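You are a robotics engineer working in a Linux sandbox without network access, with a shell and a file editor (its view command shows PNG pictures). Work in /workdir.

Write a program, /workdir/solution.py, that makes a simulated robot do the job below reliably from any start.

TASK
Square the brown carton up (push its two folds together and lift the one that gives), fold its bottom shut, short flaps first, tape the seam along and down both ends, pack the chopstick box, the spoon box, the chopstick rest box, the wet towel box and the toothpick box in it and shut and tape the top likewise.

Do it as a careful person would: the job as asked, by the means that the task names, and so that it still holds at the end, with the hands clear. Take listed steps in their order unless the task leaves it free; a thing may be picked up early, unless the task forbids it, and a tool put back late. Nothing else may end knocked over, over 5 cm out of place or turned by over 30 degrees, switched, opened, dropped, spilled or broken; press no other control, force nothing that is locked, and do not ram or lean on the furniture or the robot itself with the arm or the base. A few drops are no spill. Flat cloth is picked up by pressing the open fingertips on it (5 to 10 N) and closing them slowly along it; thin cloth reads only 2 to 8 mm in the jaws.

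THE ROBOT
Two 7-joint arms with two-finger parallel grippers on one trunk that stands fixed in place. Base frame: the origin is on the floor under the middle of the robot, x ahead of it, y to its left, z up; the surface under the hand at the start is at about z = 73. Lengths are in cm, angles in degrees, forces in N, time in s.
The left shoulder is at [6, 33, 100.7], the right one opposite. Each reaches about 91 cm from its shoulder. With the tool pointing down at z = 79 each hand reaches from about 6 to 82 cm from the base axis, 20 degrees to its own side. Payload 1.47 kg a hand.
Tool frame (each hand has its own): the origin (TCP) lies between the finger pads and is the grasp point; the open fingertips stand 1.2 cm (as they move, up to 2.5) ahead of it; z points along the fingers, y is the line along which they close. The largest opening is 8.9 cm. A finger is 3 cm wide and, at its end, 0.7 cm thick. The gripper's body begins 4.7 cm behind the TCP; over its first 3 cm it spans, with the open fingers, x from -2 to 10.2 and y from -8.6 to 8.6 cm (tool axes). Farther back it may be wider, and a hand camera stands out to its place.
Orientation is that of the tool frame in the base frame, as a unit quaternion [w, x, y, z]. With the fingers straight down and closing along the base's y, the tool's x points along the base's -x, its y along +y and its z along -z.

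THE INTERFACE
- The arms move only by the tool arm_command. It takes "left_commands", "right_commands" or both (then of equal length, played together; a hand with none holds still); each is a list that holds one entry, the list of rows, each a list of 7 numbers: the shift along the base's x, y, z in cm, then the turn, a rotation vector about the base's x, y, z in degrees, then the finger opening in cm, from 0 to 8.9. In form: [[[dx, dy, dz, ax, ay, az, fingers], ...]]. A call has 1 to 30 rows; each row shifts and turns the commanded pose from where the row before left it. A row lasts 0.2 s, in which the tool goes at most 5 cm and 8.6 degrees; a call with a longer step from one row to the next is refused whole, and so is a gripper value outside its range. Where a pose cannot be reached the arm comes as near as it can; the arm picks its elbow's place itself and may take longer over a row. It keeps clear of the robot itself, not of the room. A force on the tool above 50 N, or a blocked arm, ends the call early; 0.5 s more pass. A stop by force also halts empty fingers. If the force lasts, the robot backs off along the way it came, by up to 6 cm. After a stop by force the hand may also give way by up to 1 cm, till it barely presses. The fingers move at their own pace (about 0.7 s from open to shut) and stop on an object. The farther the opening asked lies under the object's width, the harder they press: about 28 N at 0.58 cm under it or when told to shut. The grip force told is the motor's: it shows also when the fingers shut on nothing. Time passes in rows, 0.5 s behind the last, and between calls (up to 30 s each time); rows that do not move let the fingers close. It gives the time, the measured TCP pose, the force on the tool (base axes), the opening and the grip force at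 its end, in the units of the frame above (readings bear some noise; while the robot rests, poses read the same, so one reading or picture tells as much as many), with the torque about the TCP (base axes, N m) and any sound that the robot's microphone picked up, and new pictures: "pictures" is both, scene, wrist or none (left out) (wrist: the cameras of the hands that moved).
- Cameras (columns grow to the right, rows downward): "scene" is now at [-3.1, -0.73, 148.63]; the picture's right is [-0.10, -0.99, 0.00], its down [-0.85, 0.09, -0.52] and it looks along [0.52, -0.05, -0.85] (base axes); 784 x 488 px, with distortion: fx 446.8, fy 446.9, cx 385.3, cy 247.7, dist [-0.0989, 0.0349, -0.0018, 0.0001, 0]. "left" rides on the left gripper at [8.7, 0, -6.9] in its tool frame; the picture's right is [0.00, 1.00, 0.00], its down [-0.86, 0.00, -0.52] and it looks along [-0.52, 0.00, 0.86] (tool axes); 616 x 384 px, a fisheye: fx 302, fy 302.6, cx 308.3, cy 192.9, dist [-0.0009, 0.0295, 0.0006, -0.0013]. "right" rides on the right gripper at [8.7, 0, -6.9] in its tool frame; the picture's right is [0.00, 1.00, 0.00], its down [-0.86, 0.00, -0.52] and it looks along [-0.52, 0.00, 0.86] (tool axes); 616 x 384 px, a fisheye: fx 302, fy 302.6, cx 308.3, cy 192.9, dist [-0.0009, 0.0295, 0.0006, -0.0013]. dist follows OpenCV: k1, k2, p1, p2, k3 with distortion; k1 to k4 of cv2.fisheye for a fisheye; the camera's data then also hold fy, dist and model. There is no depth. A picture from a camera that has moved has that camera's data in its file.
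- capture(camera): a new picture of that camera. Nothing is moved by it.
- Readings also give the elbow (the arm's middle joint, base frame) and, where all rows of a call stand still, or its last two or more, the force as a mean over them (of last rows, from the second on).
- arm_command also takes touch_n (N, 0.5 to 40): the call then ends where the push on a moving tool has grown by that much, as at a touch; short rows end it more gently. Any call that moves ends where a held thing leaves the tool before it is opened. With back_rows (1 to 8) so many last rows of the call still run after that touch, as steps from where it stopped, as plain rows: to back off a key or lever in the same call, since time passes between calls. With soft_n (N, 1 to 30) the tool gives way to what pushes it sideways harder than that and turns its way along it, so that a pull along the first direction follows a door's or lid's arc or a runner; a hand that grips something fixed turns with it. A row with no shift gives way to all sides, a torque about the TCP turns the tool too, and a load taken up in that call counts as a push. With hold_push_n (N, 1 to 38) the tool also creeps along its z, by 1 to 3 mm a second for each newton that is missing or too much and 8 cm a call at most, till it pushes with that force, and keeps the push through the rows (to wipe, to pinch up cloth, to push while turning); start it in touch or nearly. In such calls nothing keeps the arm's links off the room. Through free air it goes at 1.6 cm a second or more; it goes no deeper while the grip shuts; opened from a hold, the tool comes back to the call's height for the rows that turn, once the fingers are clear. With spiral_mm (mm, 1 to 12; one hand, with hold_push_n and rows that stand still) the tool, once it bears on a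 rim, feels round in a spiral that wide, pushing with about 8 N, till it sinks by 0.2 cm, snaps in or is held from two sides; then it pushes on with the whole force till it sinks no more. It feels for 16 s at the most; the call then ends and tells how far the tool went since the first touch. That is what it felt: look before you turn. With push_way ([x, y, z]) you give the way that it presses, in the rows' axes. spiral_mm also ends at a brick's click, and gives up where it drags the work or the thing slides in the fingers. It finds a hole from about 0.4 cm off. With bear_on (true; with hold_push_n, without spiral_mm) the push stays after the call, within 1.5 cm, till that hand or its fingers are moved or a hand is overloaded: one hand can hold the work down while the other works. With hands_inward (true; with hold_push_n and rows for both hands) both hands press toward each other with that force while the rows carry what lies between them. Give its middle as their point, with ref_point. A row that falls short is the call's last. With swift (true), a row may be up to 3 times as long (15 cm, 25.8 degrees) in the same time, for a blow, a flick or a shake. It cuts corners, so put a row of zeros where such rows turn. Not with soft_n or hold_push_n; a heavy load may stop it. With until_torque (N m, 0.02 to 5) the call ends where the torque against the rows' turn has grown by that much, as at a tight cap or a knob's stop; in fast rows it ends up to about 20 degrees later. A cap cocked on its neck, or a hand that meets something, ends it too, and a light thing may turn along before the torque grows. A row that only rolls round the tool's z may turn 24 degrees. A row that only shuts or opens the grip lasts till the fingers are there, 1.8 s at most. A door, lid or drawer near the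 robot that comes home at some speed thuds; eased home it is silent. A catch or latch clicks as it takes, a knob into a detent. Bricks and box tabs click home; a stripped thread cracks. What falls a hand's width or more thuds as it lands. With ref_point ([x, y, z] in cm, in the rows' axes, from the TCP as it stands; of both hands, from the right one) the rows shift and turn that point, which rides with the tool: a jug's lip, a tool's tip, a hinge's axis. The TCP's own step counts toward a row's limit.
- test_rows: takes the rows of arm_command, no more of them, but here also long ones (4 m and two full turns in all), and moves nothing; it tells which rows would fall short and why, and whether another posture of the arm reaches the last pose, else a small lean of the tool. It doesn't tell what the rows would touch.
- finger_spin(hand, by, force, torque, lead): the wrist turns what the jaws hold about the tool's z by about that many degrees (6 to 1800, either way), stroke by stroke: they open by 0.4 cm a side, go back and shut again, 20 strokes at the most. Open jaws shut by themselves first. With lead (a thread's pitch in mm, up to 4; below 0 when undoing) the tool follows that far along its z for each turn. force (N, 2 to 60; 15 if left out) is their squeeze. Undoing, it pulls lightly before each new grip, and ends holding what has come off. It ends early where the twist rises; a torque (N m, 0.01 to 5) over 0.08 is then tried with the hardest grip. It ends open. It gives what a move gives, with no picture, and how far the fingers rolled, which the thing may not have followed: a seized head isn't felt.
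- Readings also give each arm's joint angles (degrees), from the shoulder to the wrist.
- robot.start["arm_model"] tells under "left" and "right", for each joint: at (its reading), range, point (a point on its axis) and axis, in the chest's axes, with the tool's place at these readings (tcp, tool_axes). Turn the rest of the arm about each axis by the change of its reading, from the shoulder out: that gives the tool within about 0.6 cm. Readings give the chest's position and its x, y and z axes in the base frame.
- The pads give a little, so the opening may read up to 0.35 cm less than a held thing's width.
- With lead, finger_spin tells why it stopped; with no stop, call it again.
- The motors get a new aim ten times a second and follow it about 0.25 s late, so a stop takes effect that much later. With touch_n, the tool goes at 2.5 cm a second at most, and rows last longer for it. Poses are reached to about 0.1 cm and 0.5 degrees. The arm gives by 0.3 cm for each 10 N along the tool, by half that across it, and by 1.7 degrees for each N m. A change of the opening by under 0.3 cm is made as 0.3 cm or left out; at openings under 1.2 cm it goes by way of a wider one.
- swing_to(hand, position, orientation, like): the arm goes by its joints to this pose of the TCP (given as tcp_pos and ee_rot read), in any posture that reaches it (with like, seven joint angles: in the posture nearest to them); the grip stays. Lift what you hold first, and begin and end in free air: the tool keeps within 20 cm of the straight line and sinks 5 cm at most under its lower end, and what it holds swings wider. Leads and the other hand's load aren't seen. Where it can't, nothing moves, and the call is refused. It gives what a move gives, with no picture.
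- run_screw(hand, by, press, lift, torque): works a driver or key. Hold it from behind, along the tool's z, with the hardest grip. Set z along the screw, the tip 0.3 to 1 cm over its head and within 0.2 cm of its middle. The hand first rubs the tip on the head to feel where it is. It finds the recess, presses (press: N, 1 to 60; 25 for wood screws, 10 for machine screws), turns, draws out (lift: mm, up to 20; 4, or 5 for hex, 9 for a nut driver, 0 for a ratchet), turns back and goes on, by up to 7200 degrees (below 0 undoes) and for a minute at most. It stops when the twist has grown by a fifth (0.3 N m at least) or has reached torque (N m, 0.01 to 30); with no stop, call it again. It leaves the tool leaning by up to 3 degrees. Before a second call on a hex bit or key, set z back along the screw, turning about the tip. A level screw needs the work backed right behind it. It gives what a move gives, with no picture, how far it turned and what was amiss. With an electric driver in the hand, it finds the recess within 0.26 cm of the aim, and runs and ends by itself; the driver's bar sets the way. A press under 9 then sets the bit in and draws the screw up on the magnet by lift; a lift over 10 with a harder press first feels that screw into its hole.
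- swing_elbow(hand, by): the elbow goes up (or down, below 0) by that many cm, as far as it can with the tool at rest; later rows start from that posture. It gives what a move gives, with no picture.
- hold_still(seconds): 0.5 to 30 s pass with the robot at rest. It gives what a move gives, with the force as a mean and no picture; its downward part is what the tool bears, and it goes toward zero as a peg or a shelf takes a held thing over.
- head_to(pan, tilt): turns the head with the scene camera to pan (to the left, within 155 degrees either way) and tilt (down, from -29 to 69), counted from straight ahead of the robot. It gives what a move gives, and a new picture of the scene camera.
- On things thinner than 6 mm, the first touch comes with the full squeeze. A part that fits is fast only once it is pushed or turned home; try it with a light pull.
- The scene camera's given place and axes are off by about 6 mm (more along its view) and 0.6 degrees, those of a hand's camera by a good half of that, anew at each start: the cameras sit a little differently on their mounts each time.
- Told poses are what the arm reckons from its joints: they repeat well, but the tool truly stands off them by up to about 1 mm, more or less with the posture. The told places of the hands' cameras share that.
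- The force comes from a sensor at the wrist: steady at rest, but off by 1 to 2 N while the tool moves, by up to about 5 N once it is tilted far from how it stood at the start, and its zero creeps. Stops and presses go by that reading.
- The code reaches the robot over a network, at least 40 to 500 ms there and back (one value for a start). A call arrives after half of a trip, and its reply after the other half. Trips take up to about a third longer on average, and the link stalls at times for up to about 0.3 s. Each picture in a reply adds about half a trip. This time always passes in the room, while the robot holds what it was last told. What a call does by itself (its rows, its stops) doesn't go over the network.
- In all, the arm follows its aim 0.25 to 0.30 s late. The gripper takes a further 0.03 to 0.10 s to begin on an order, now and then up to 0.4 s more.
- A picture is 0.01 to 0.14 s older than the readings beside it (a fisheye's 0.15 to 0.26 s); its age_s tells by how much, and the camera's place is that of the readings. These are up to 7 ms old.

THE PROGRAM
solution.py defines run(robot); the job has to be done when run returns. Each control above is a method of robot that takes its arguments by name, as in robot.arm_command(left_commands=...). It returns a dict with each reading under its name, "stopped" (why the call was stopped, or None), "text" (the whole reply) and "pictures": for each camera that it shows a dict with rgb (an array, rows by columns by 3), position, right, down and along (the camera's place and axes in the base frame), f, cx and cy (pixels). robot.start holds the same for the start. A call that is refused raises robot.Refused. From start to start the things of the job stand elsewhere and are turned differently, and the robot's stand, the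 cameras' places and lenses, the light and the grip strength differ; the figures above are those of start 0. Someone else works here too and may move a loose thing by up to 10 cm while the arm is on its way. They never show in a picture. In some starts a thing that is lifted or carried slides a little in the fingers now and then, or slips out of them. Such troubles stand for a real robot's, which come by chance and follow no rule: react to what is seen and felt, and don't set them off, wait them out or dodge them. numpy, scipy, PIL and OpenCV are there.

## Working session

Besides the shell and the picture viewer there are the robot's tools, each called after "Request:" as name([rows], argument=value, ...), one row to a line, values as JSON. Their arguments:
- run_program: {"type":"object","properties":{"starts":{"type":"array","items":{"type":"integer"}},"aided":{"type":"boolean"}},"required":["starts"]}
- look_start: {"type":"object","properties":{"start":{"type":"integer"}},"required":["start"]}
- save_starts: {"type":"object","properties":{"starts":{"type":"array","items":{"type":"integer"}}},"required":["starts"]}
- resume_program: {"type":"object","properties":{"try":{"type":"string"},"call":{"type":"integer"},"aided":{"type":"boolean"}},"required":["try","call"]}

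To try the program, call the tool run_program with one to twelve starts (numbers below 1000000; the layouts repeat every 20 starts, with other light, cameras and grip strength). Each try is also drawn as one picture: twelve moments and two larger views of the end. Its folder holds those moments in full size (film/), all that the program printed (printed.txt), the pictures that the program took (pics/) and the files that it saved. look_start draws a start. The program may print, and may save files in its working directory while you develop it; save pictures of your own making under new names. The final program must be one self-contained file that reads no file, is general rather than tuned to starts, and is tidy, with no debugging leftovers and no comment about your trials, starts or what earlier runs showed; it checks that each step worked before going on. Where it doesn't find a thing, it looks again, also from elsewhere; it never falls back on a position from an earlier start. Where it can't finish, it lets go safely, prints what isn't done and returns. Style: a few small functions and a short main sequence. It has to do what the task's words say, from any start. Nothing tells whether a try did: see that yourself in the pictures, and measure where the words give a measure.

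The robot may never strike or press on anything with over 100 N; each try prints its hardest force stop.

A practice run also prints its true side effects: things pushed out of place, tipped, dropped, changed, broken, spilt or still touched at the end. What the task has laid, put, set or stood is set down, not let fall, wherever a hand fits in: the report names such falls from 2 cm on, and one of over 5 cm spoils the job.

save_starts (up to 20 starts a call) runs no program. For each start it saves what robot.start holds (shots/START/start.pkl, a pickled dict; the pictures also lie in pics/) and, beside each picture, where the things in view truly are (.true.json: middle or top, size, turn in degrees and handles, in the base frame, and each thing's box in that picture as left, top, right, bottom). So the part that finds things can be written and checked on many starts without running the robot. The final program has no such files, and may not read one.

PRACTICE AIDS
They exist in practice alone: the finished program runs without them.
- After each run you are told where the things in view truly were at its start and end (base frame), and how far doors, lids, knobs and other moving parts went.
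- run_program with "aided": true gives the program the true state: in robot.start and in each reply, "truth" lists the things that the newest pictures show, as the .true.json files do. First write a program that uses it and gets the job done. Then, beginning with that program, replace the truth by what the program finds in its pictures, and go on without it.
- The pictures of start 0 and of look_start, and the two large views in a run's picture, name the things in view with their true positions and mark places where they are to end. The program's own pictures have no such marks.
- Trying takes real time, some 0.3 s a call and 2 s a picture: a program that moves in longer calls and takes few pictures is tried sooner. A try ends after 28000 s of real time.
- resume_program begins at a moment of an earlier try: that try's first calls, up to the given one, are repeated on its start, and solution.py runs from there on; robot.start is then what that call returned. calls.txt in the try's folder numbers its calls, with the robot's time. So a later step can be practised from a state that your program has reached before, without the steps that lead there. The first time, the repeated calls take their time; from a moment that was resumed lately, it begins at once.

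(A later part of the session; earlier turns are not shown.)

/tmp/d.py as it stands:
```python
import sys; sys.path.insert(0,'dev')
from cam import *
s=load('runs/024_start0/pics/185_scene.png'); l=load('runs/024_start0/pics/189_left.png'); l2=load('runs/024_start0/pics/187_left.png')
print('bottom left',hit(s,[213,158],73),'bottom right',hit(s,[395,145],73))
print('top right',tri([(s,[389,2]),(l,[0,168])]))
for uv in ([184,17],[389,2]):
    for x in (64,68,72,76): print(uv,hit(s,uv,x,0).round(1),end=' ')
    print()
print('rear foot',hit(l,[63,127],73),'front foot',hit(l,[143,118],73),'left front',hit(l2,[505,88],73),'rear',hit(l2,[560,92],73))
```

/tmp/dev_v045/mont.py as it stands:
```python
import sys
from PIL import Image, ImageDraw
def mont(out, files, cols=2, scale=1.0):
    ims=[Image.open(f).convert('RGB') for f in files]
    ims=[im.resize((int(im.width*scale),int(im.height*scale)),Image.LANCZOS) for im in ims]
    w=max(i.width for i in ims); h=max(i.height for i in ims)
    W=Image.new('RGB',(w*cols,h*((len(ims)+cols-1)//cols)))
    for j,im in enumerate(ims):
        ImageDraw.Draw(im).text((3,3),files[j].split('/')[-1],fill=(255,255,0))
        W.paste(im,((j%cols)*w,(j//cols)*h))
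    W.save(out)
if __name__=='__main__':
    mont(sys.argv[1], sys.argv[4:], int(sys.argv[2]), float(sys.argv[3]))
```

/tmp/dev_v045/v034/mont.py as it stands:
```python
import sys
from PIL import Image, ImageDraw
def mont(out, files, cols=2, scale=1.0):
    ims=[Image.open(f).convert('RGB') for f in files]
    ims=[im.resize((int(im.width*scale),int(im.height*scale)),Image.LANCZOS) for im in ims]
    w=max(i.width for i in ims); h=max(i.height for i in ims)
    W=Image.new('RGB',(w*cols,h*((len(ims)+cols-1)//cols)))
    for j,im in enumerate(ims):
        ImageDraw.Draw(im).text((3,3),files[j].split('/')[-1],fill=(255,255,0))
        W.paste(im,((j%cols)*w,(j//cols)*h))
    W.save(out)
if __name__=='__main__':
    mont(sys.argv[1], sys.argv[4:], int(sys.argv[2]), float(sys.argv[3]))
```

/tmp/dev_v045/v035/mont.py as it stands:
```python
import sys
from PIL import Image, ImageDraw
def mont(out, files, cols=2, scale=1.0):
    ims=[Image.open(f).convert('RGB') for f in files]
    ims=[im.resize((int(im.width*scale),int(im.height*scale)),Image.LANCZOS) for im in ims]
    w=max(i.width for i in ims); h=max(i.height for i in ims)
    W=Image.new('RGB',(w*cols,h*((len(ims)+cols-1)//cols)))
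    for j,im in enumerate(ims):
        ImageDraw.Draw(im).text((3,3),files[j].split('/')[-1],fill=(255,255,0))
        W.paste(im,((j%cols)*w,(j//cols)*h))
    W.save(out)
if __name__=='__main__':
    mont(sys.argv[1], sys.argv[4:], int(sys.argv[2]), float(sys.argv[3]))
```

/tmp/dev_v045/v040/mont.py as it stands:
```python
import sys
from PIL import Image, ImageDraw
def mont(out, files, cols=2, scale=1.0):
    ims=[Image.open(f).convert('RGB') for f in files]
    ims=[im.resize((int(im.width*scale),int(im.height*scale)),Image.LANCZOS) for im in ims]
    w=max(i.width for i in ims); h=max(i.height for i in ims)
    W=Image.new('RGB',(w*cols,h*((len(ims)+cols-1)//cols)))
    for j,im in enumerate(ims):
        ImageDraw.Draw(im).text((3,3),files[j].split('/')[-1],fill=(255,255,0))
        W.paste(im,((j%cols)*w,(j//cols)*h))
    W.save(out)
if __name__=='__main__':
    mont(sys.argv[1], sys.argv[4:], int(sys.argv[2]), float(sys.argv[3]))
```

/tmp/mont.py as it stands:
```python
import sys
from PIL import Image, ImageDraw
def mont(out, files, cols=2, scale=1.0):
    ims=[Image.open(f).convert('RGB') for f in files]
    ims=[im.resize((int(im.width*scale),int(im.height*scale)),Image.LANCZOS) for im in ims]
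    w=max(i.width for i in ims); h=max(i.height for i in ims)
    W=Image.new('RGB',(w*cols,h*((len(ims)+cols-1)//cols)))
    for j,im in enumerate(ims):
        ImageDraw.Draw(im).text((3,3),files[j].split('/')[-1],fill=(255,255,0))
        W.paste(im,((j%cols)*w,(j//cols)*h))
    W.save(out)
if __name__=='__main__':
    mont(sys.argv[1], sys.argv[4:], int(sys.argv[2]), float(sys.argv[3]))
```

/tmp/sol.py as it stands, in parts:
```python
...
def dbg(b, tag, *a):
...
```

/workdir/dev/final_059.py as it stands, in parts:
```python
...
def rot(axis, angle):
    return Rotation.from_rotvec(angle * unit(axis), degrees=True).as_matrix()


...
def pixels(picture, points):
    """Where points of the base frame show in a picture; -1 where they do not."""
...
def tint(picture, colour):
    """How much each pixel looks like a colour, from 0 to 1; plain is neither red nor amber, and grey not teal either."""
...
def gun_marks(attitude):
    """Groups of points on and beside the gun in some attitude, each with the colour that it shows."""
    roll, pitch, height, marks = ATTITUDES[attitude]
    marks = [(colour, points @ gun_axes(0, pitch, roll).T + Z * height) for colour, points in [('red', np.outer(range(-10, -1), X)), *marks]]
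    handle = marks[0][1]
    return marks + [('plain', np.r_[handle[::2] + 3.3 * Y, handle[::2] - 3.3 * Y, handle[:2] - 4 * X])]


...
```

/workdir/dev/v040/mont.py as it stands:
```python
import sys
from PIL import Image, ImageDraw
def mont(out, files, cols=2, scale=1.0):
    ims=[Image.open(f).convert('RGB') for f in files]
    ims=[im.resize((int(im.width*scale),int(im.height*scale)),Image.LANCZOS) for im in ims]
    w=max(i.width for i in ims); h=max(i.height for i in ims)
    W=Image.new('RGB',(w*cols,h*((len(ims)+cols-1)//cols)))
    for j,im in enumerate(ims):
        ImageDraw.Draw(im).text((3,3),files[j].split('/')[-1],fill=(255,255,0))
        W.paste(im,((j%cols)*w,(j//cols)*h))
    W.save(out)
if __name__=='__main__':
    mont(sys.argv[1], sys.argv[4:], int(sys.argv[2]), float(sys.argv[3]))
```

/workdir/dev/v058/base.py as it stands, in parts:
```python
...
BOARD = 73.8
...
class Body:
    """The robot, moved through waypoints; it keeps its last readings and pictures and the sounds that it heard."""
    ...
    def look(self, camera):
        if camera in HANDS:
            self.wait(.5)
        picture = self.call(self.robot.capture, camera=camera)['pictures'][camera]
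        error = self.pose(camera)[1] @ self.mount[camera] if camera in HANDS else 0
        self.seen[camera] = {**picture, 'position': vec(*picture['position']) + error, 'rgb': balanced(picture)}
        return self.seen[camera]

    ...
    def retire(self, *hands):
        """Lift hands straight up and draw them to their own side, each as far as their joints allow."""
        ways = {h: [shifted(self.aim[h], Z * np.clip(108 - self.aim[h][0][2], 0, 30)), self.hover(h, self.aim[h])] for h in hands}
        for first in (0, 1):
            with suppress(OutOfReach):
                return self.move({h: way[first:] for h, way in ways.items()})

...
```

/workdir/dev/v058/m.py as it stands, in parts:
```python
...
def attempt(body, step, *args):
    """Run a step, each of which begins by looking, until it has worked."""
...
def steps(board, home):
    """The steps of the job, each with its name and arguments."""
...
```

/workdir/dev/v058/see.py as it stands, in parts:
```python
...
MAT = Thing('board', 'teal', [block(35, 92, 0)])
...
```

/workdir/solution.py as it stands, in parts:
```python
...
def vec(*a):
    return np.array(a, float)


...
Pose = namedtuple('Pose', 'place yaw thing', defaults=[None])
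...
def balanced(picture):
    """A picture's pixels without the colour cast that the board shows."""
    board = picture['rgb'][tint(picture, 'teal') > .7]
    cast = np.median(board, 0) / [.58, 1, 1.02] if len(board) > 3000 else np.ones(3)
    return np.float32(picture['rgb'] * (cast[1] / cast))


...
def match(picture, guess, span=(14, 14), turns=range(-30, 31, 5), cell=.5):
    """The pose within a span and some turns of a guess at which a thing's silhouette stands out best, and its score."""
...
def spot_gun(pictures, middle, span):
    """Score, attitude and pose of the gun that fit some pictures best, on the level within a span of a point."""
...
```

View /workdir/v/a.png

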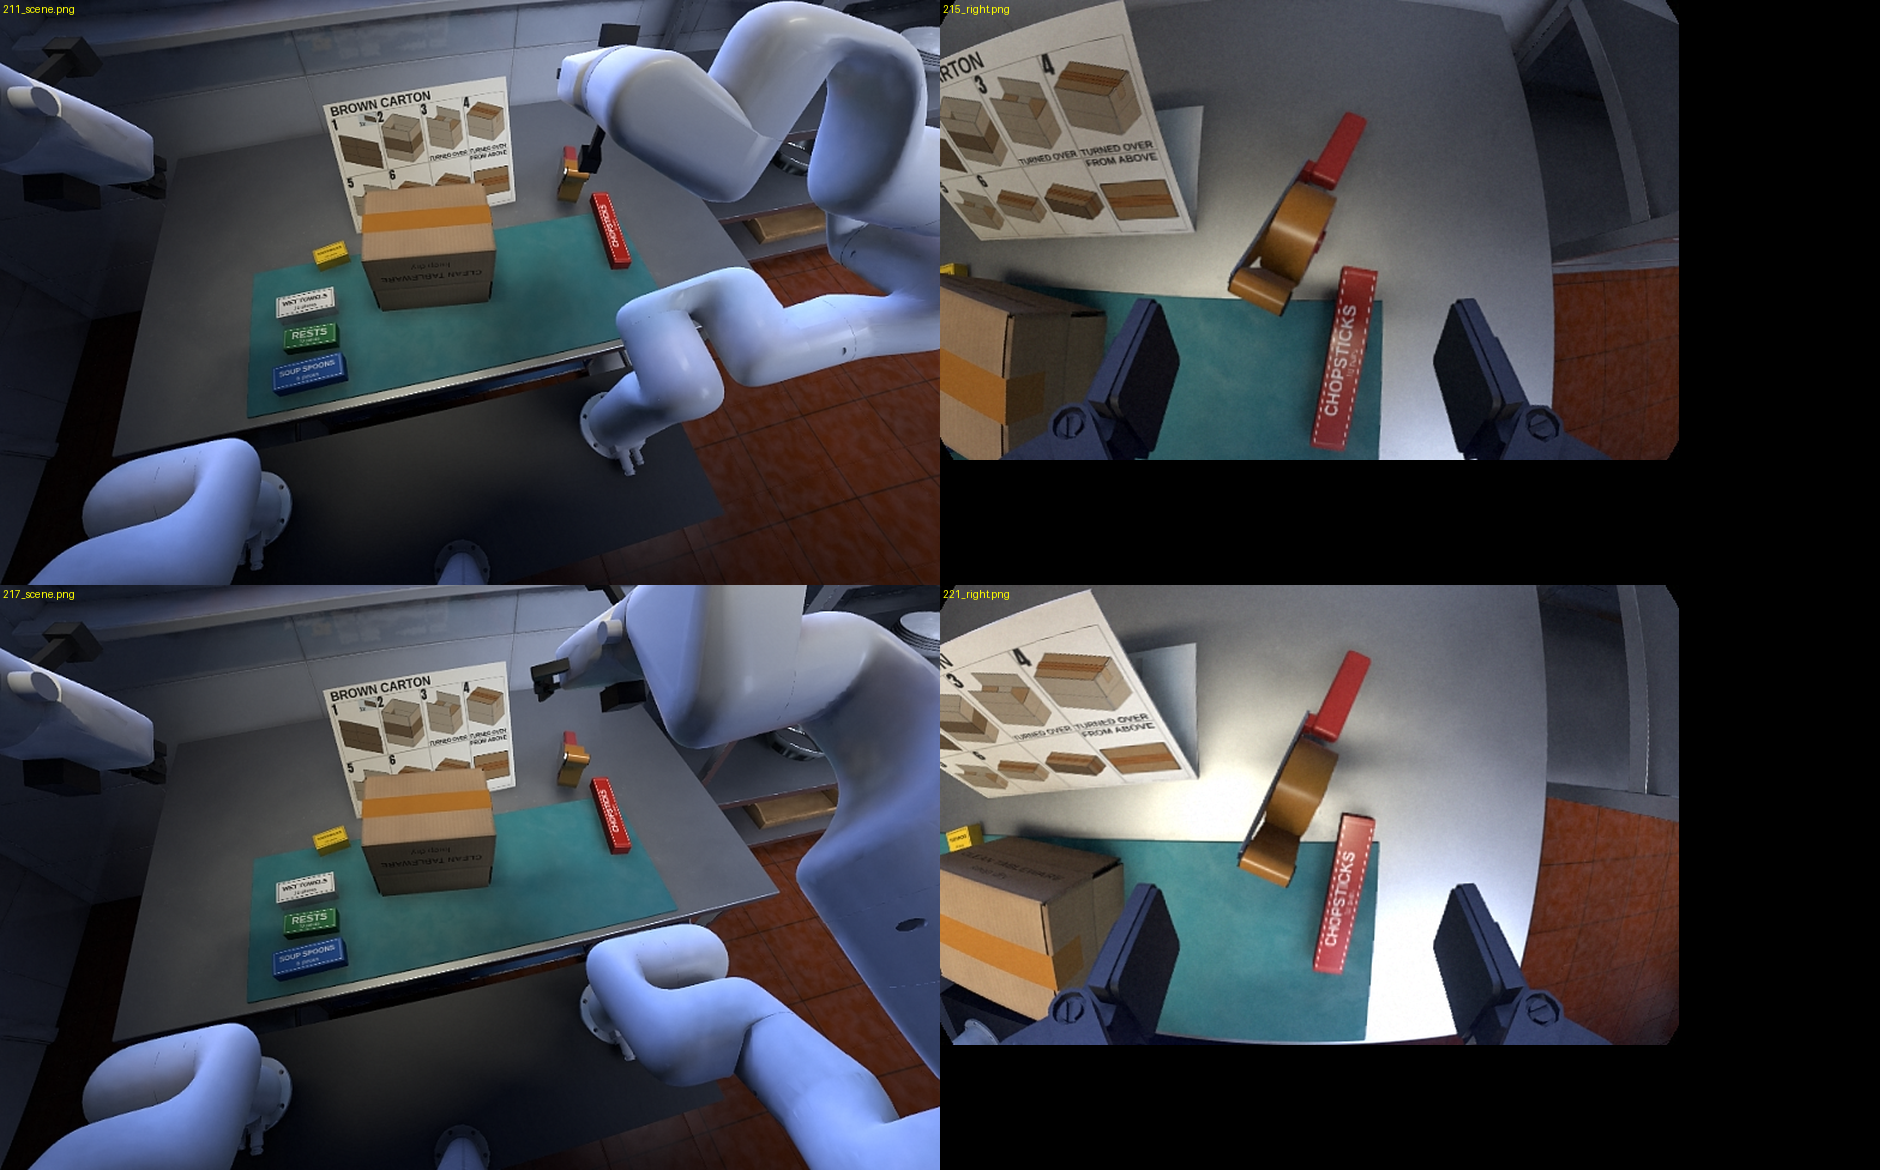

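```bash
cd /workdir; cat dev/m.py; cat dev/dbg.py; ls dev; cat runs/059_start159/pics/215_right.json; ls runs/059_start159
```

```text
# The job

# Where each box is set down (along the carton, across it and above the board) and the long wall it is then pushed to, if any.
Slot = namedtuple('Slot', 'along across floor wall', defaults=[.8, 0])
SLOTS = [Slot(0, .2, wall=1), Slot(4.2, -.9, wall=-1), Slot(-5.2, 0), Slot(-4.6, 0, floor=3.8), Slot(6.8, .4)]
TRIES = 8


def attempt(body, step, *args):
    """Run a step, each of which begins by looking, until it has worked."""
    for failures in range(TRIES):
        body.failures = failures
        try:
            return step(body, *args)
        except Trouble as trouble:
            print(f'{step.__name__}: {trouble}')
            dbg(body, 'angles')
            with suppress(Trouble):
                body.let_go()
    raise Trouble(f'{step.__name__} failed {TRIES} times')


def look_round(body):
    """Find the board and the gun's own place."""
    body.retire(*HANDS)
    board = find(body, Pose(vec(50, 0, BOARD), 0, MAT), span=(25, 25))
    home = find_gun(body, board, board)[1]
    with suppress(Trouble):
        home = calibrate(body, home)
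    body.retire('right')
    return board, home


def steps(board, home):
    """The steps of the job, each with its name and arguments."""
    def at(shape):
        place = np.clip(vec(53, 0, BOARD), board.place - [7, 6, 0], board.place + [7.5, 5, 0])
        return Pose(place, 1.1 * place[1], shape)

    return [('squaring the carton', square, board),
            ('standing it bottom up', flip, Pose(board.place + Y * 4, 0, TUBE), at(STANDING)),
            ('folding the bottom', fold, at(STANDING), HALF_SHUT),
            ('taping the bottom', seal, at(HALF_SHUT), board, home, []),
            ('laying it on its side', flip, at(HALF_SHUT), at(LYING)),
            ('standing it upright', flip, at(LYING), at(HALF_SHUT)),
            *[(f'packing the {box.name}', pack, box, [slot, slot._replace(along=-slot.along)], at(HALF_SHUT), board, [])
              for box, slot in zip(BOXES, SLOTS)],
            ('folding the top', fold, at(HALF_SHUT), SHUT),
            ('taping the top and putting the gun back', seal, at(SHUT), board, home, [])]


def run(robot):
    body, todo = Body(robot), [('the whole job',)]
    try:
        todo = steps(*attempt(body, look_round))
        while todo:
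            attempt(body, *todo[0][1:])
            todo.pop(0)
        dbg(body, 'angles')
        print('The carton is packed and taped.')
    except Trouble as trouble:
        print(f'Stopped, as {trouble}. Not done:', ', '.join(step[0] for step in todo))


import pickle
np.set_printoptions(precision=1, suppress=True, linewidth=200)
LOG, SEEN = [], {}
def truths(b): return {t['name']: t for t in b.state.get('truth') or []}
def label(th): return [k for k, v in {**{f'BOXES[{i}]': x for i, x in enumerate(BOXES)}, **globals()}.items() if v is th][0]
def true_pose(b, th):
    T = truths(b); n = {'board': 'teal prep board', 'carton': 'brown carton', 'tape gun': 'red tape gun'}.get(th.name, th.name)
    if n not in T: return None
    t = T[n]; c = vec(*t['centre'][:2], BOARD); y = t['yaw']
    if th.name == 'tape gun': return Pose(c + rot(Z, y) @ vec(-4.1, -1.7 * cos(t['tilt']), 0), y, th)
    if th.name not in ('board', 'carton'): return Pose(c, y, th)
    y = y % 180 - 90; R = rot(Z, y)
    if th is MAT or th is TUBE: return Pose(c, y, th)
    if th is FLAT: return Pose(c + R @ vec(0, -8.8, 0), y, th)
    if th is LYING: return Pose(c + R @ vec(-4.15, 0, 0), y, th)
    return Pose(c + R @ vec(8.7 if t['centre'][2] > 84 else -8.7, 0, 0), y, th)
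def AID(b, pose, tol=2):
    t = true_pose(b, pose.thing)
    if t is None or pose.thing is GUN: return pose
    d = (t.yaw - pose.yaw + 90) % 180 - 90
    if np.linalg.norm(t.place - pose.place) > tol or abs(d) > 5 * tol: print('   AIDED'); return Pose(t.place, pose.yaw + d, pose.thing)
    return pose
def dbg(b, tag, *a):
    l = b.state; head = '%5.0f %s' % (l['t'], tag)
    for n, t in truths(b).items():
        if n.endswith(('box', 'gun', 'carton')):
            if n in SEEN and np.linalg.norm(np.subtract(SEEN[n], t['centre'])) > 1.5 and n != 'brown carton' and t['centre'][2] < 81: print('      moved', n, SEEN[n], t['centre'], t['yaw'], t['tilt'])
            SEEN[n] = t['centre']
    if a and isinstance(a[0], Pose):
        p, q = a; th = p.thing; t = true_pose(b, th); cam = LASTCAM[0]
        print(head, label(th), p.place[:2], round(p.yaw, 1), 'q', ' '.join('%.2f' % x for x in np.ravel(q)), 'err', None if t is None else np.r_[(p.place - t.place)[:2], (p.yaw - t.yaw + 90) % 180 - 90])
        LOG.append(dict(tag=tag, t=l['t'], thing=label(th), pose=tuple(p)[:2], true=t and tuple(t)[:2], picture={**b.seen[cam], 'rgb': LASTCAM[1]}, truth=truths(b), q=q))
        pickle.dump(LOG[-1], open('look%03d.pkl' % len(LOG), 'wb')); LOG[-1] = None
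    elif tag == 'angles':
        if 'truth' not in b.robot.start: return
        b.call(b.robot.capture, camera='scene'); T = truths(b); g = lambda n: T.get('brown carton ' + n, {}).get('now', '-'); c = T.get('brown carton', {})
        print(head, 'W', g('left wall'), g('right wall'), g('back wall'), 'B', *[g(k + ' bottom flap') for k in ('left', 'right', 'front', 'back')], 'T', *[g(k + ' top flap') for k in ('left', 'right', 'front', 'back')], *[c.get(k) for k in ('centre', 'yaw', 'tilt')])
    elif tag == 'gun':
        if 'truth' not in b.robot.start: return
        b.call(b.robot.capture, camera='right'); t = truths(b).get('red tape gun'); p, R = b.pose('right')
        print(head, t and (vec(*t['centre']) - p) @ R, t and t['tilt'], 'T', l['right_torque'], 'F', l['right_contact_force'])
    elif tag == 'box':
        if 'truth' not in b.robot.start: return
        b.call(b.robot.capture, camera=a[1]); t = truths(b).get(a[0]); c = truths(b).get('brown carton inside', {})
        print(head, a[0], t and (t['centre'], t['yaw'], t['tilt']), 'tcp', b.pose(a[1])[0], 'carton', c.get('centre', c.get('top')), c.get('yaw'))
    elif tag == 'spot':
        t = truths(b).get('red tape gun'); print(head, round(float(a[0]), 2), a[1], a[2].place, a[2].yaw, 'truth', t and (t['centre'], t['yaw'], t['tilt']))
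        LOG.append(None); pickle.dump(dict(pictures=a[3], board=tuple(a[4])[:2], found=(a[0], a[1], tuple(a[2])[:2]), truth=t), open('spot%03d.pkl' % len(LOG), 'wb'))
    elif tag == 'press': print(head, a[0], a[1], np.round(a[2:], 1))
    elif tag in ('swing', 'STOP', 'SHORT', 'REFUSED', 'bare', 'area'):
        print(head, *a)
    else:
        print(head, *[round(x, 2) if isinstance(x, float) else x for x in a], *[f"{h[0]}{b.pose(h)[0].round(1)}F{np.round(l[h + '_contact_force']).astype(int)}w{l[h + '_width']:.1f}" for h in HANDS if b.pose(h)[0][2] < 116])
LASTCAM, _look = [None, None], Body.look
def _noting(b, camera):
    picture = _look(b, camera); LASTCAM[:] = camera, b.state['pictures'][camera]['rgb']; return picture
Body.look = _noting
def quiet(f):
    def g(robot):
        try: f(robot)
        except BaseException:
            import traceback; print(traceback.format_exc()[-900:])
        print(' ' * 2500)
    return g
base.py
base_old.py
cam.py
caps.py
dbg.py
dbg_055.py
dry.py
dry2.py
dry3.py
dry4.py
e1.py
e2.py
e3.py
ends.py
ev.py
fin.sh
final_048.py
final_058.py
final_059.py
find.py
flip.py
fold.py
gun.py
inside.py
k1.py
kin.py
lg.sh
lk.py
m.py
mk.sh
mont.py
pack.py
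regress.py
s1.py
s2.py
see.py
see_old.py
show.py
square.py
t1.py
t2.py
tape.py
tri.sh
truth.py
v034
v035
v036
v037
v039
v040
v045
v047
v048b
v055
v058
vt.py
x_drop.py
x_from.py
x_push.py
x_room.py
x_sag.py
x_sq.py
x_t.py
{"position": [57.7, -47.29, 119.44], "right": [0.0076, -1.0, 0.0026], "down": [-0.982, -0.008, -0.1888], "along": [0.1888, -0.0011, -0.982], "f": 302.0, "cx": 308.3, "cy": 192.9, "fy": 302.6, "dist": [-0.0009, 0.0295, 0.0006, -0.0013], "model": "fisheye", "age_s": 0.24}calls.txt
film
film.png
pics
printed.txt
solution.py
```

```bash
cd /workdir; cat > dev/g159.py <<'E'
import sys, json, numpy as np, cv2
sys.path.insert(0,'/workdir')
from PIL import Image
import importlib.util
spec=importlib.util.spec_from_file_location('S', sys.argv[1] if len(sys.argv)>1 else '/workdir/solution.py'); S=importlib.util.module_from_spec(spec); spec.loader.exec_module(S)
np.set_printoptions(precision=1, suppress=True)
P='runs/059_start159/pics/'
def load(n):
    p=json.load(open(P+n+'.json')); p['rgb']=np.array(Image.open(P+n+'.png').convert('RGB'))
    p['position']=np.array(p['position']); p['rgb']=S.balanced(p); return p
import os
def ld(n):
    if os.path.exists(P+n+'.json'): return load(n)
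    p=json.load(open(P+'000_scene.json')); p['rgb']=np.array(Image.open(P+n+'.png').convert('RGB'))
    p['position']=np.array(p['position']); p['rgb']=S.balanced(p); return p
b=S.match(ld('002_scene'), S.Pose(S.vec(50,0,S.BOARD),0,S.MAT), span=(25,25))[0]
print(b[:2])
for names in (['211_scene'],['217_scene','215_right'],['223_scene','215_right','221_right'],['245_scene','237_right','243_right'],['267_scene','259_right','265_right'],['350_scene','342_right','348_right']):
    pics=[ld(n) for n in names]
    sc,att,g=S.spot_gun(pics,b.place+S.X*10,(32,58))
    print(names,round(float(sc),2),att,g.place,g.yaw)
E
python3 dev/g159.py
```

```text
(array([ 40. , -11.5,  73.8]), 0)
['211_scene'] 0.63 on reel and handle [ 69.5 -47.5  73.8] 156
['217_scene', '215_right'] 0.81 on reel and handle [ 69.5 -47.5  73.8] 156
['223_scene', '215_right', '221_right'] 0.82 on reel and handle [ 70.  -47.5  73.8] 160
['245_scene', '237_right', '243_right'] 0.79 on reel and handle [ 69.5 -48.   73.8] 160
['267_scene', '259_right', '265_right'] 0.67 on reel and handle [ 69.5 -48.   73.8] 164
['350_scene', '342_right', '348_right'] 0.71 on reel and handle [ 69.5 -49.   73.8] 176
```

```bash
cd /workdir; cat dev/mk.sh dev/fin.sh; cat dev/x_from.py; echo ------; cat dev/x_t.py; echo -----; cat dev/x_drop.py; echo ----; cat dev/tape.py; python3 dev/mont.py v/a.png 4 1.0 runs/059_start159/film/*.png; ls runs/059_start159/film
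```

```text
cd /workdir/dev; cat base.py see.py dbg.py find.py square.py flip.py fold.py gun.py tape.py pack.py m.py $1 > ${OUT:-../solution.py}; echo "run = quiet(run)" >> ${OUT:-../solution.py}
cd /workdir/dev; cat base.py see.py find.py square.py flip.py fold.py gun.py tape.py pack.py m.py | grep -v '^ *dbg(' > ${OUT:-../solution.py}


_steps = steps
def steps(board, home):
    s = list(_steps(board, home)[10]); s[3] = [Slot(3, .4), Slot(4.8, .4)]
    return [s]
def calibrate(body, gun):
    body.mount['right'] = vec(-.29, .1, -.12)
    return gun
------


def run(robot):
    b = Body(robot); dbg(b, 'start')
    b.retire('left'); print(b.pose('left')[0], b.aim['left'][0])
    b.retire(*HANDS); print(b.pose('left')[0], b.pose('right')[0])
-----


_steps, _lay = steps, lay_strip
DROPS = []
def steps(board, home):
    return _steps(board, home)[:4]
def lay_strip(body, pose, gun, home, passes):
    rng = np.random.default_rng(int(body.robot.start['pictures']['scene']['rgb'].sum()) + len(DROPS))
    if len(DROPS) >= 4:
        return _lay(body, pose, gun, home, passes)
    work = [rolling(pose, *stage) for stage in ((-20, 4), (-12, 2, -15), (0, 1, 20), (13, -6, 60))]
    wall = rolling(pose, -16.5, -6, -25)
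    where = rng.choice(7, p=[.15, .2, .3, .23, .06, .0, .06])
    DROPS.append(where)
    real = body.go
    def drop():
        print('      DROP', where)
        body.go = real
        dbg(body, 'gun')
        body.grip('right', float(rng.choice([3, 3.5, 7]))); body.wait(1.5); body.grip('right', 0)
        dbg(body, 'gun')
        raise Trouble('experiment: dropped')
    if where == 0:
        def go(hand, *way, **k):
            if len(way) > 25:
                real(hand, *way[:int(rng.integers(8, 28))], **k); drop()
            return real(hand, *way, **k)
        body.go = go
    take_gun(body, gun, pose, work)
    try:
        if where == 2:
            a, b, s = body.aim['right'], wall, rng.uniform(.2, .8); d, r = leg(a, b)
            body.go('right', (a[0] + d * s, Rotation.from_rotvec(r * s, degrees=True).as_matrix() @ a[1], 0), step=2)
        if where >= 3:
            body.go('right', wall, step=2)
        if where >= 4:
            body.go('right', rolling(pose, -17.5, 4, -15), rolling(pose, -20, 4), rolling(pose, -9, 5, 10), step=2)
        if where == 5:
            body.retire('left'); body.go('right', rolling(pose, 5, 5, 30), rolling(pose, 17, 3, 60), rolling(pose, 17, -4, 60), step=2)
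        if where == 6:
            body.retire('left'); body.go('right', rolling(pose, rng.uniform(0, 10), 4, 30), step=2)
        drop()
    finally:
        if body.holds('right'):
            put_gun(body, home, pose)
----


# Taping

def pin(body, pose):
    """Press both long flaps shut with the left hand; return the carton's pose as it is then."""
    def fork(up):
        return tips(on_rim(pose)(7, 0, up + .6), leaning('left', pose, 25, Y), np.interp(up, [.5, 3], [8, 8.9]))

    body.prepare('left', [fork(14), fork(0)])
    body.go('left', fork(14), fork(7))
    body.go('left', fork(3), fork(.5), step=1)
    gone = body.press('left', -Z, 22)
    dbg(body, 'angles')
    pinned = measure(body, pose)
    require(gone > .5 and np.linalg.norm(pinned.place - pose.place) < 2, 'the long flaps do not lie flat')
    return pinned


def rolling(pose, place, up, tilt=0, shift=0):
    """Waypoint that brings the gun's roller so far along and above the seam; shift moves the roller in the tool's frame."""
    axes = rot(Z, pose.yaw) @ rot(X, -tilt) @ frame(X, -Z)
    return on_rim(pose)(place, 0, up) - axes @ (vec(18.25, 3.35, 0) + shift), axes, 0


def tape(body, pose, shift):
    """Roll one strip up the right end, along the seam and down the left end, the left hand holding the carton."""
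    rim, along = on_rim(pose), rot(Z, pose.yaw)[:, 1]

    def roller(place, up, tilt=0):
        return rolling(pose, place, up, tilt, shift)

    def roll(*way):
        blocked = body.go('right', *way, holding=True, step=.8, turn=4, touch_n=14)
        dbg(body, 'roll', body.pose('right')[0] + body.pose('right')[1] @ (vec(18.25, 3.35, 0) + shift) - rim(0, 0, 0), body.heard)
        require(not blocked and 'rip' in body.heard, 'the tape does not take')
        body.heard = ''

    def finger(place, out, up, lean=0):
        return tips(rim(place, out, up), rot(Z, pose.yaw) @ frame(X * sin(lean) - Z * cos(lean), X), 0)

    over, back = [finger(42, 5, 25, 30), finger(22, 8, 29, 40), finger(1, 3, 23, 30), finger(0, 0, 3, 8)], []
    try:
        body.go('right', roller(-14.8, -6, -25), step=2, holding=True)
        dbg(body, 'gun')
        rest, body.heard = body.force('right'), ''
        wall = -14.8 + body.press('right', along, 6.5, 7, 4, rest)
        roll(roller(wall, 0, -25))
        body.go('right', roller(-13.1, 1.3, -15), roller(-12.2, 2.1, 5), roller(-11.2, 2, 15), step=1, turn=4, holding=True)
        level = 2
        for place, tilt in ((-7, 15), (-2, 15), (4, 30), (10, 54)):
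            level -= body.press('right', -Z, 7.5, 25 - tilt / 4, 2.5, rest)
            if place == 4:
                body.go('left', *[shifted(body.aim['left'], off) for off in (Z * 3, Z * 12 + along * 12)], over[0])
            roll(roller(place, level, tilt))
        back = over[::-1]
        body.go('left', *over[1:], finger(0, 0, 1.2, 8))
        body.press('left', -Z, 18, most=2.5)
        level -= body.press('right', -Z, 7, 12, 1.2, rest)
        corner = [roller(place, level + up, 60) for place, up in ((13.6, .3), (14.5, -.9), (14.4, -2))]
        body.go('right', roller(12.4, level, 57), *corner, step=.7, turn=4, holding=True)
        wall = 14.4 - body.press('right', -along, 6, 10, 3.2, rest)
        dbg(body, 'corner', body.heard)
        roll(roller(wall, -6, 60))
        dbg(body, 'gun')
        body.nudge('right', along * 2 + Z, step=1)
    finally:
        body.go('left', *back)
        body.retire('left')
        with suppress(OutOfReach):
            body.nudge('right', along * np.sign((body.aim['right'][0] - pose.place) @ along) + Z, step=1)
            body.nudge('right', Z * 9)
        body.go('right', roller(-5, 6, 10), roller(-20, 4))


def taped(body, pose):
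    """Look at the carton from either end: does tape show all along the seam and down both end walls?"""
    rim, views, ratios = on_rim(pose), {}, []
    for hand, side in SIDE.items():
        axes = rot(Z, pose.yaw) @ rot(X, -30 * side) @ frame(X * sin(23) - Z * cos(23), X)
        views[hand] = [(rim(27 * side, 0, 21) - axes @ vec(8.7, 0, -6.9), axes, 8.9)]
        body.prepare(hand, views[hand])
    body.move(views)
    for hand, side in SIDE.items():
        lane = [(place, .3) for place in range(1, 12, 2)] + [(12.1, -1), (12.1, -3)]
        spots = np.array([[rim(place * side, across, up) for across in (-5.5, -1, 1, 5.5)] for place, up in lane])
        picture = body.look(hand)
        red, _, blue = cv2.split(cv2.remap(blur(picture['rgb'], 2), pixels(picture, spots), None, cv2.INTER_LINEAR) + 1)
        ratios.append((blue / red)[:, 1:3].mean(1) / (blue / red)[:, ::3].mean(1))
        dbg(body, 'inspect', pose, ratios[-1])
    body.retire(*HANDS)
    return np.max(ratios) < .9


def lay_strip(body, pose, gun, home, passes):
    """Take the gun, tape the pinned carton and put the gun back; each new strip is aimed a little differently."""
    work = [rolling(pose, *stage) for stage in ((-20, 4), (-12, 2, -15), (0, 1, 20), (13, -6, 60))]
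    seat = take_gun(body, gun, pose, work)
    try:
        body.go('right', rolling(pose, -16.5, -6, -25), step=2, holding=True)
        slide = (roller_in_hand(body) - seat) * [1, 0, 1]
        dbg(body, 'slide', slide)
        require(np.linalg.norm(slide) < 2.3, 'the tape gun has slid in the jaws')
        passes.append(False)
        tape(body, pose, slide + Z * (-.2, .3, .9)[len(passes) % 3])
        passes[-1] = True
    finally:
        if body.holds('right'):
            put_gun(body, home, pose)


def seal(body, guess, board, home, passes):
    """Tape the seam until the strip is seen to be whole; passes notes which strips were heard to be laid from end to end."""
    while True:
        gun, pose = tidy_gun(body, board, home, guess), measure(body, guess)
        if passes and (taped(body, pose) or sum(passes) > 1):
            return
        lay_strip(body, pin(body, pose), gun, home, passes)
00_0s.png
01_36s.png
02_107s.png
03_154s.png
04_216s.png
05_308s.png
06_415s.png
07_466s.png
08_513s.png
09_560s.png
10_629s.png
11_704s.png
```

```bash
cd /workdir; cat >> dev/g159.py <<'E'
print(S.spot_gun([ld('003_scene')],b.place+S.X*10,(32,58))[2][:2])
print(S.match(ld('211_scene'), S.Pose(S.vec(47.5,-6.5,S.BOARD),0,S.HALF_SHUT))[0][:2])
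E
python3 dev/g159.py | tail -2
cat > dev/x_g.py <<'E'


_grip = Body.grip
def grip(self, hand, opening):
    if opening == 0:
        dbg(self, 'before grip', self.aim[hand][1].round(2).tolist()); self.look(hand)
    w = _grip(self, hand, opening)
    if opening == 0:
        dbg(self, 'after grip', w); self.look(hand); dbg(self, 'gun')
    return w
Body.grip = grip
TRIES = 2
def run(robot):
    body = Body(robot)
    body.retire('right')
    board = Pose(vec(40, -11.5, BOARD), 0, MAT)
    home = HOME
    guess = steps(board, home)[3][2]
    print(attempt(body, tidy_gun, board, home, guess)[:2])
E
```

```text
(array([ 35. , -40.5,  73.8]), 0)
(array([48. , -6. , 73.8]), -5)
```

```bash
cd /workdir; sed -i 's/home = HOME/home = Pose(vec(35, -40.5, BOARD), 0, GUN)/' dev/x_g.py; sh dev/mk.sh x_g.py; python3 -c "import solution"
```

```text
(no output)
```

Request:
resume_program(try="059_start159", call=178, aided=true)

```text
start 159: the program ran to its end; ended at 476 s after 55 calls; force stops 0; side effects: none; picture: runs/060_start159/film.png
truly, at the start (base frame, cm): brown carton middle [40.1, -3.6, 74.0], turned -90.0 degrees; chopstick box middle [50.4, -51.6, 75.3], turned -10.0 degrees; brown carton inside top [35.6, -3.6, 82.6], turned -90.0 degrees; spoon box middle [28.7, 21.8, 75.6], turned -88.0 degrees; chopstick rest box middle [36.7, 21.3, 75.3], turned -93.0 degrees; wet towel box middle [44.7, 21.8, 75.6], turned -89.0 degrees; toothpick box middle [57.4, 15.8, 75.4], turned -79.0 degrees; brown carton back wall middle [40.0, -20.6, 75.0], turned to 178.0 degrees (shut 90.0, open 0.0); brown carton back top flap middle [49.4, -20.6, 75.0], turned to 0.0 degrees (shut 90.0, open 0.0); teal prep board middle [40.4, -10.7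, 73.4], turned -90.0 degrees; brown carton back bottom flap middle [30.6, -20.5, 75.0], turned to 0.0 degrees (shut 90.0, open 0.0); brown carton front top flap middle [49.4, -3.7, 74.0], turned to 0.0 degrees (shut 90.0, open 0.0); brown carton left wall middle [40.1, -0.1, 74.7], turned to 2.0 degrees (shut 90.0, open 0.0); brown carton left top flap middle [49.1, -0.1, 74.7], turned to 0.0 degrees (shut 90.0, open 0.0); brown carton front bottom flap middle [30.7, -3.6, 74.0], turned to 0.0 degrees (shut 90.0, open 0.0); brown carton left bottom flap middle [31.1, 0.0, 74.7], turned to 0.0 degrees (shut 90.0, open 0.0)
truly, at the end (base frame, cm): brown carton middle [39.3, -5.5, 87.4], turned -97.0 degrees; chopstick box middle [50.4, -51.6, 75.3], turned -10.0 degrees; brown carton inside top [47.9, -6.6, 91.9], turned -97.0 degrees; spoon box middle [28.7, 21.8, 75.6], turned -88.0 degrees; chopstick rest box middle [36.7, 21.3, 75.3], turned -93.0 degrees; wet towel box middle [44.7, 21.8, 75.6], turned -89.0 degrees; toothpick box middle [57.4, 15.8, 75.4], turned -79.0 degrees; brown carton right bottom flap middle [46.9, -14.4, 92.1], turned to 90.0 degrees (shut 90.0, open 0.0); brown carton right wall middle [46.3, -18.7, 87.4], turned to 90.0 degrees (shut 90.0, open 0.0); brown carton front bottom flap middle [43.5, -6.0, 92.5], turned to 90.3 degrees (shut 90.0, open 0.0); brown carton left bottom flap middle [48.9, 1.2, 92.1], turned to 90.0 degrees (shut 90.0, open 0.0); brown carton back bottom flap middle [52.2, -7.1, 92.5], turned to 90.1 degrees (shut 90.0, open 0.0); brown carton left wall middle [49.4, 5.5, 87.4], turned to 90.0 degrees (shut 90.0, open 0.0); brown carton right top flap middle [46.3, -18.7, 78.5], turned to -0.0 degrees (shut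 90.0, open 0.0)
truly, parts that move: brown carton back wall turns from 90 (shut) to 0 (open) degrees: 178 at the start, 45 to 178 on the way, 90 at the end; brown carton back top flap turns from 90 (shut) to 0 (open) degrees: 0 at the start, -0.5 to 4.5 on the way, 0.8 at the end; brown carton back bottom flap turns from 90 (shut) to 0 (open) degrees: 0 at the start, 0 to 90.3 on the way, 90.1 at the end; brown carton front top flap turns from 90 (shut) to 0 (open) degrees: 0 at the start, -0.7 to 3.6 on the way, 0.9 at the end; brown carton left wall turns from 90 (shut) to 0 (open) degrees: 2 at the start, 2 to 135 on the way, 90 at the end; brown carton left top flap turns from 90 (shut) to 0 (open) degrees: 0 at the start, 0 to 0 on the way, 0 at the end; brown carton front bottom flap turns from 90 (shut) to 0 (open) degrees: 0 at the start, -0.8 to 90.3 on the way, 90.3 at the end; brown carton left bottom flap turns from 90 (shut) to 0 (open) degrees: 0 at the start, 0 to 96.5 on the way, 90 at the end
```

```bash
cd /workdir; cat runs/060_start159/printed.txt | cut -c1-260; ls runs/060_start159/pics | grep png | tr '\n' ' '
```

```text
  364 spot 0.63 on reel and handle [ 69.5 -47.5  73.8] 156 truth None
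  364 swing right 9.1 [ -3. -49.   9. 125.   5.  80.   5.]
  377 spot 0.82 on reel and handle [ 69.5 -47.5  73.8] 156 truth None
  377 swing right 5.3 [ -3. -57.  10. 138.   5.  56.   5.]
  389 spot 0.83 on reel and handle [ 69.5 -47.5  73.8] 160 truth None
  389 swing right 25.3 [  1. -39.   7. 114.   3. 103.  28.]
  406 before grip [[0.94, -0.34, 0.05], [-0.34, -0.94, -0.02], [0.05, -0.0, -1.0]] r[ 73.  -48.7  78.1]F[0 0 0]w7.5
  409 after grip 4.6 r[ 73.1 -48.7  78.1]F[-1  2  3]w4.6
  410 gun [-4.2  0.6 -0. ] 90 T [0.04, -0.24, -0.06] F [0.0, 2.3, 2.1]
tidy_gun: the handle is not in the jaws
  410 angles W 90.0 90.0 - B 90.0 - 90.3 - T - -0.0 - 0.8 [39.3, -5.5, 87.4] -97.0 90
  415 SHORT [ 30.7 -27.2 119. ] 50.48323730673054 0.47135795246222406 [-12.2, 58.3, -4.3, 20.7, 3.1, 98.0, 5.8] t: 414.7
left_tcp_pos: [36.82, 26.38, 119.56]
left_ee_rot: [0.016, 0.964, -0.061, 0.258]
left_contact_force: [0.1, -0.1, 0.3]
left_torque: [0.02, 0.03, 0.0]
left_width: 0.0
left_finger_force: 22.6
left_joint angles: [-2.1, -52.0, 8.0, 130.2, 8.1, 71.6, -3.2]
left_elbow: [-13.9, 31.5, 122.79]
right_tcp_pos: [72.89, -48.73, 101.56]
right_ee_rot: [0.006, 0.985, -0.17, 0.026]
right_contact_force: [-0.
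  419 spot 0.65 on reel and handle [ 69.5 -47.   73.8] 164 truth None
  419 swing right 5.7 [ -1. -56.   9. 138.   3.  56.   6.]
  430 spot 0.79 on reel and handle [ 69.5 -47.5  73.8] 160 truth None
  430 swing right 6.4 [ -0. -49.   8. 125.   4.  80.   6.]
  444 spot 0.81 on reel and handle [ 69.5 -47.5  73.8] 164 truth None
  444 swing right 25.0 [-55. -53.  28. 111.  26. 113.  -9.]
  462 before grip [[0.96, -0.28, 0.05], [-0.28, -0.96, -0.01], [0.05, -0.0, -1.0]] r[ 73.1 -48.7  78. ]F[0 0 0]w7.5
  465 after grip 4.6 r[ 73.1 -48.7  78. ]F[-1  2  2]w4.6
  466 gun [-4.2  0.6 -0.1] 90 T [0.14, 0.14, -0.04] F [-0.8, 1.1, 3.0]
tidy_gun: the handle is not in the jaws
  466 angles W 90.0 90.0 - B 90.0 - 90.3 - T - -0.0 - 0.8 [39.3, -5.5, 87.4] -97.0 90
  472 SHORT [ 30.7 -27.1 119. ] 50.822467316373725 0.4721886369768511 [-23.1, 57.9, 41.1, 27.8, -35.1, 97.1, 10.9] t: 472.2
left_tcp_pos: [36.93, 26.38, 119.55]
left_ee_rot: [0.016, 0.964, -0.061, 0.257]
left_contact_force: [0.1, -0.1, 0.6]
left_torque: [0.03, 0.06, 0.0]
left_width: 0.0
left_finger_force: 22.7
left_joint angles: [-2.1, -51.8, 8.1, 130.1, 8.0, 71.5, -3.1]
left_elbow: [-13.81, 31.51, 122.89]
right_tcp_pos: [73.01, -48.68, 100.89]
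right_ee_rot: [0.005, 0.99, -0.139, 0.026]
right_contact_force: [-
Traceback (most recent call last):
  File "solution.py", line 531, in g
    try: f(robot)
         ~^^^^^^^
  File "solution.py", line 1328, in run
    print(attempt(body, tidy_gun, board, home, guess)[:2])
          ~~~~~~~^^^^^^^^^^^^^^^^^^^^^^^^^^^^^^^^^^^^
  File "solution.py", line 1267, in attempt
    raise Trouble(f'{step.__name__} failed {TRIES} times')
<run_path>.Trouble: tidy_gun failed 2 times

                                                                                                                                                                                                                                                                    
216_scene.png 220_right.png 222_scene.png 226_right.png 228_scene.png 233_right.png 237_right.png 238_right.png 239_scene.png 244_scene.png 248_right.png 250_scene.png 254_right.png 256_scene.png 261_right.png 264_right.png 265_right.png 266_scene.png 
```

```bash
cd /workdir; P=runs/060_start159/pics; python3 dev/mont.py v/a.png 2 1.2 $P/233_right.png $P/237_right.png $P/261_right.png $P/264_right.png
```

```text
(no output)
```

View /workdir/v/a.png

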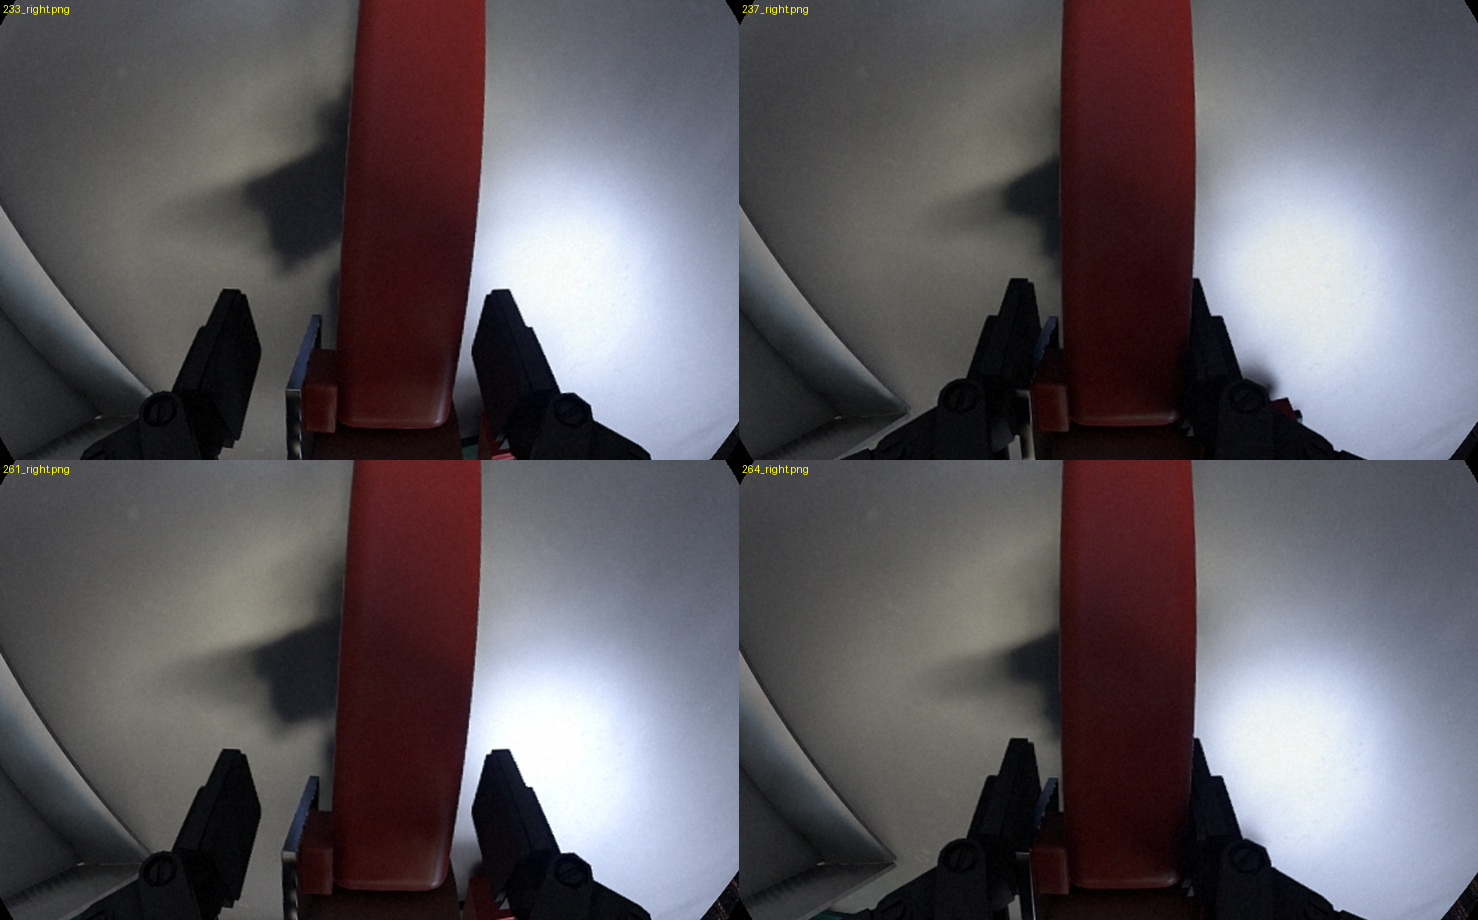

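```bash
cd /workdir; cat > dev/g159b.py <<'E'
exec(open('dev/g159.py').read().split('b=S.match')[0])
out=[]
for n in ['217_scene','215_right','221_right']:
    p=ld(n); row=[]
    for place,yaw in (((69.5,-47.5,73.8),160),((73,-49.3,73.0),160)):
        im=cv2.resize(np.uint8(np.clip(p['rgb']*1.3,0,255)),None,fx=3,fy=3)
        t=cv2.resize(np.uint8(255*np.dstack([S.tint(p,'red'),S.tint(p,'amber'),0*S.tint(p,'red')])),None,fx=3,fy=3)
        c=S.pixels(p,np.array(place)+[-3,0,4])*3; c=np.int32(c)
        for colour,pts in S.gun_marks('on reel and handle'):
            for q in S.pixels(p,np.array(place)+pts@S.rot(S.Z,yaw).T):
                for i in (im,t): cv2.circle(i,tuple(int(v) for v in q*3+1),3,{'red':(255,255,255),'amber':(0,0,255),'plain':(0,255,255)}[colour],-1)
        for i in (im,t): row.append(cv2.getRectSubPix(i,(400,560),(float(c[0]),float(c[1]))))
    out.append(np.hstack(row))
Image.fromarray(np.vstack(out)).resize((1200,1260)).save('v/a.png')
E
python3 dev/g159b.py dev/final_059.py; ls runs/*/spot*.pkl | wc -l; cat dev/regress.py | head -60
```

```text
634
import sys,os,hashlib
build,out=sys.argv[1:3]; layouts=sys.argv[3:]; sys.argv=['x']
src=open('/workdir/dev/dry.py').read().replace("if __name__=='__main__':","if 0:").replace("print('  !'","0 and print('  !'")
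src=src.replace("os.system('OUT=/tmp/sol_%d.py sh /workdir/dev/mk.sh'%os.getpid())","os.system('cp %s /tmp/sol_%d.py'%(build,os.getpid()))")
exec(src)
def dbg(*a): pass
def label(t): return ''
REC=[]
for name in ('arm_command','swing_to','hold_still'):
    def wrap(f,name=name):
        def g(s,**k):
            REC.append(name+' '+' '.join(f'{a}={(np.round(v,3)+0.).tolist() if not isinstance(v,str) else v}' for a,v in sorted(k.items()))); return f(s,**k)
        return g
    setattr(Fake,name,wrap(getattr(Fake,name)))
_ac=Fake.arm_command
def ac(s,**k):
    if k.get('touch_n')==4 and abs(np.sum([r[2] for h in HANDS for r in k.get(h+'_commands',[[]])[0]])+5.5)>1 and 0: pass
    return _ac(s,**k)
for n in map(int,layouts): run(setup(n))
open(out,'w').write('\n'.join(REC))
```

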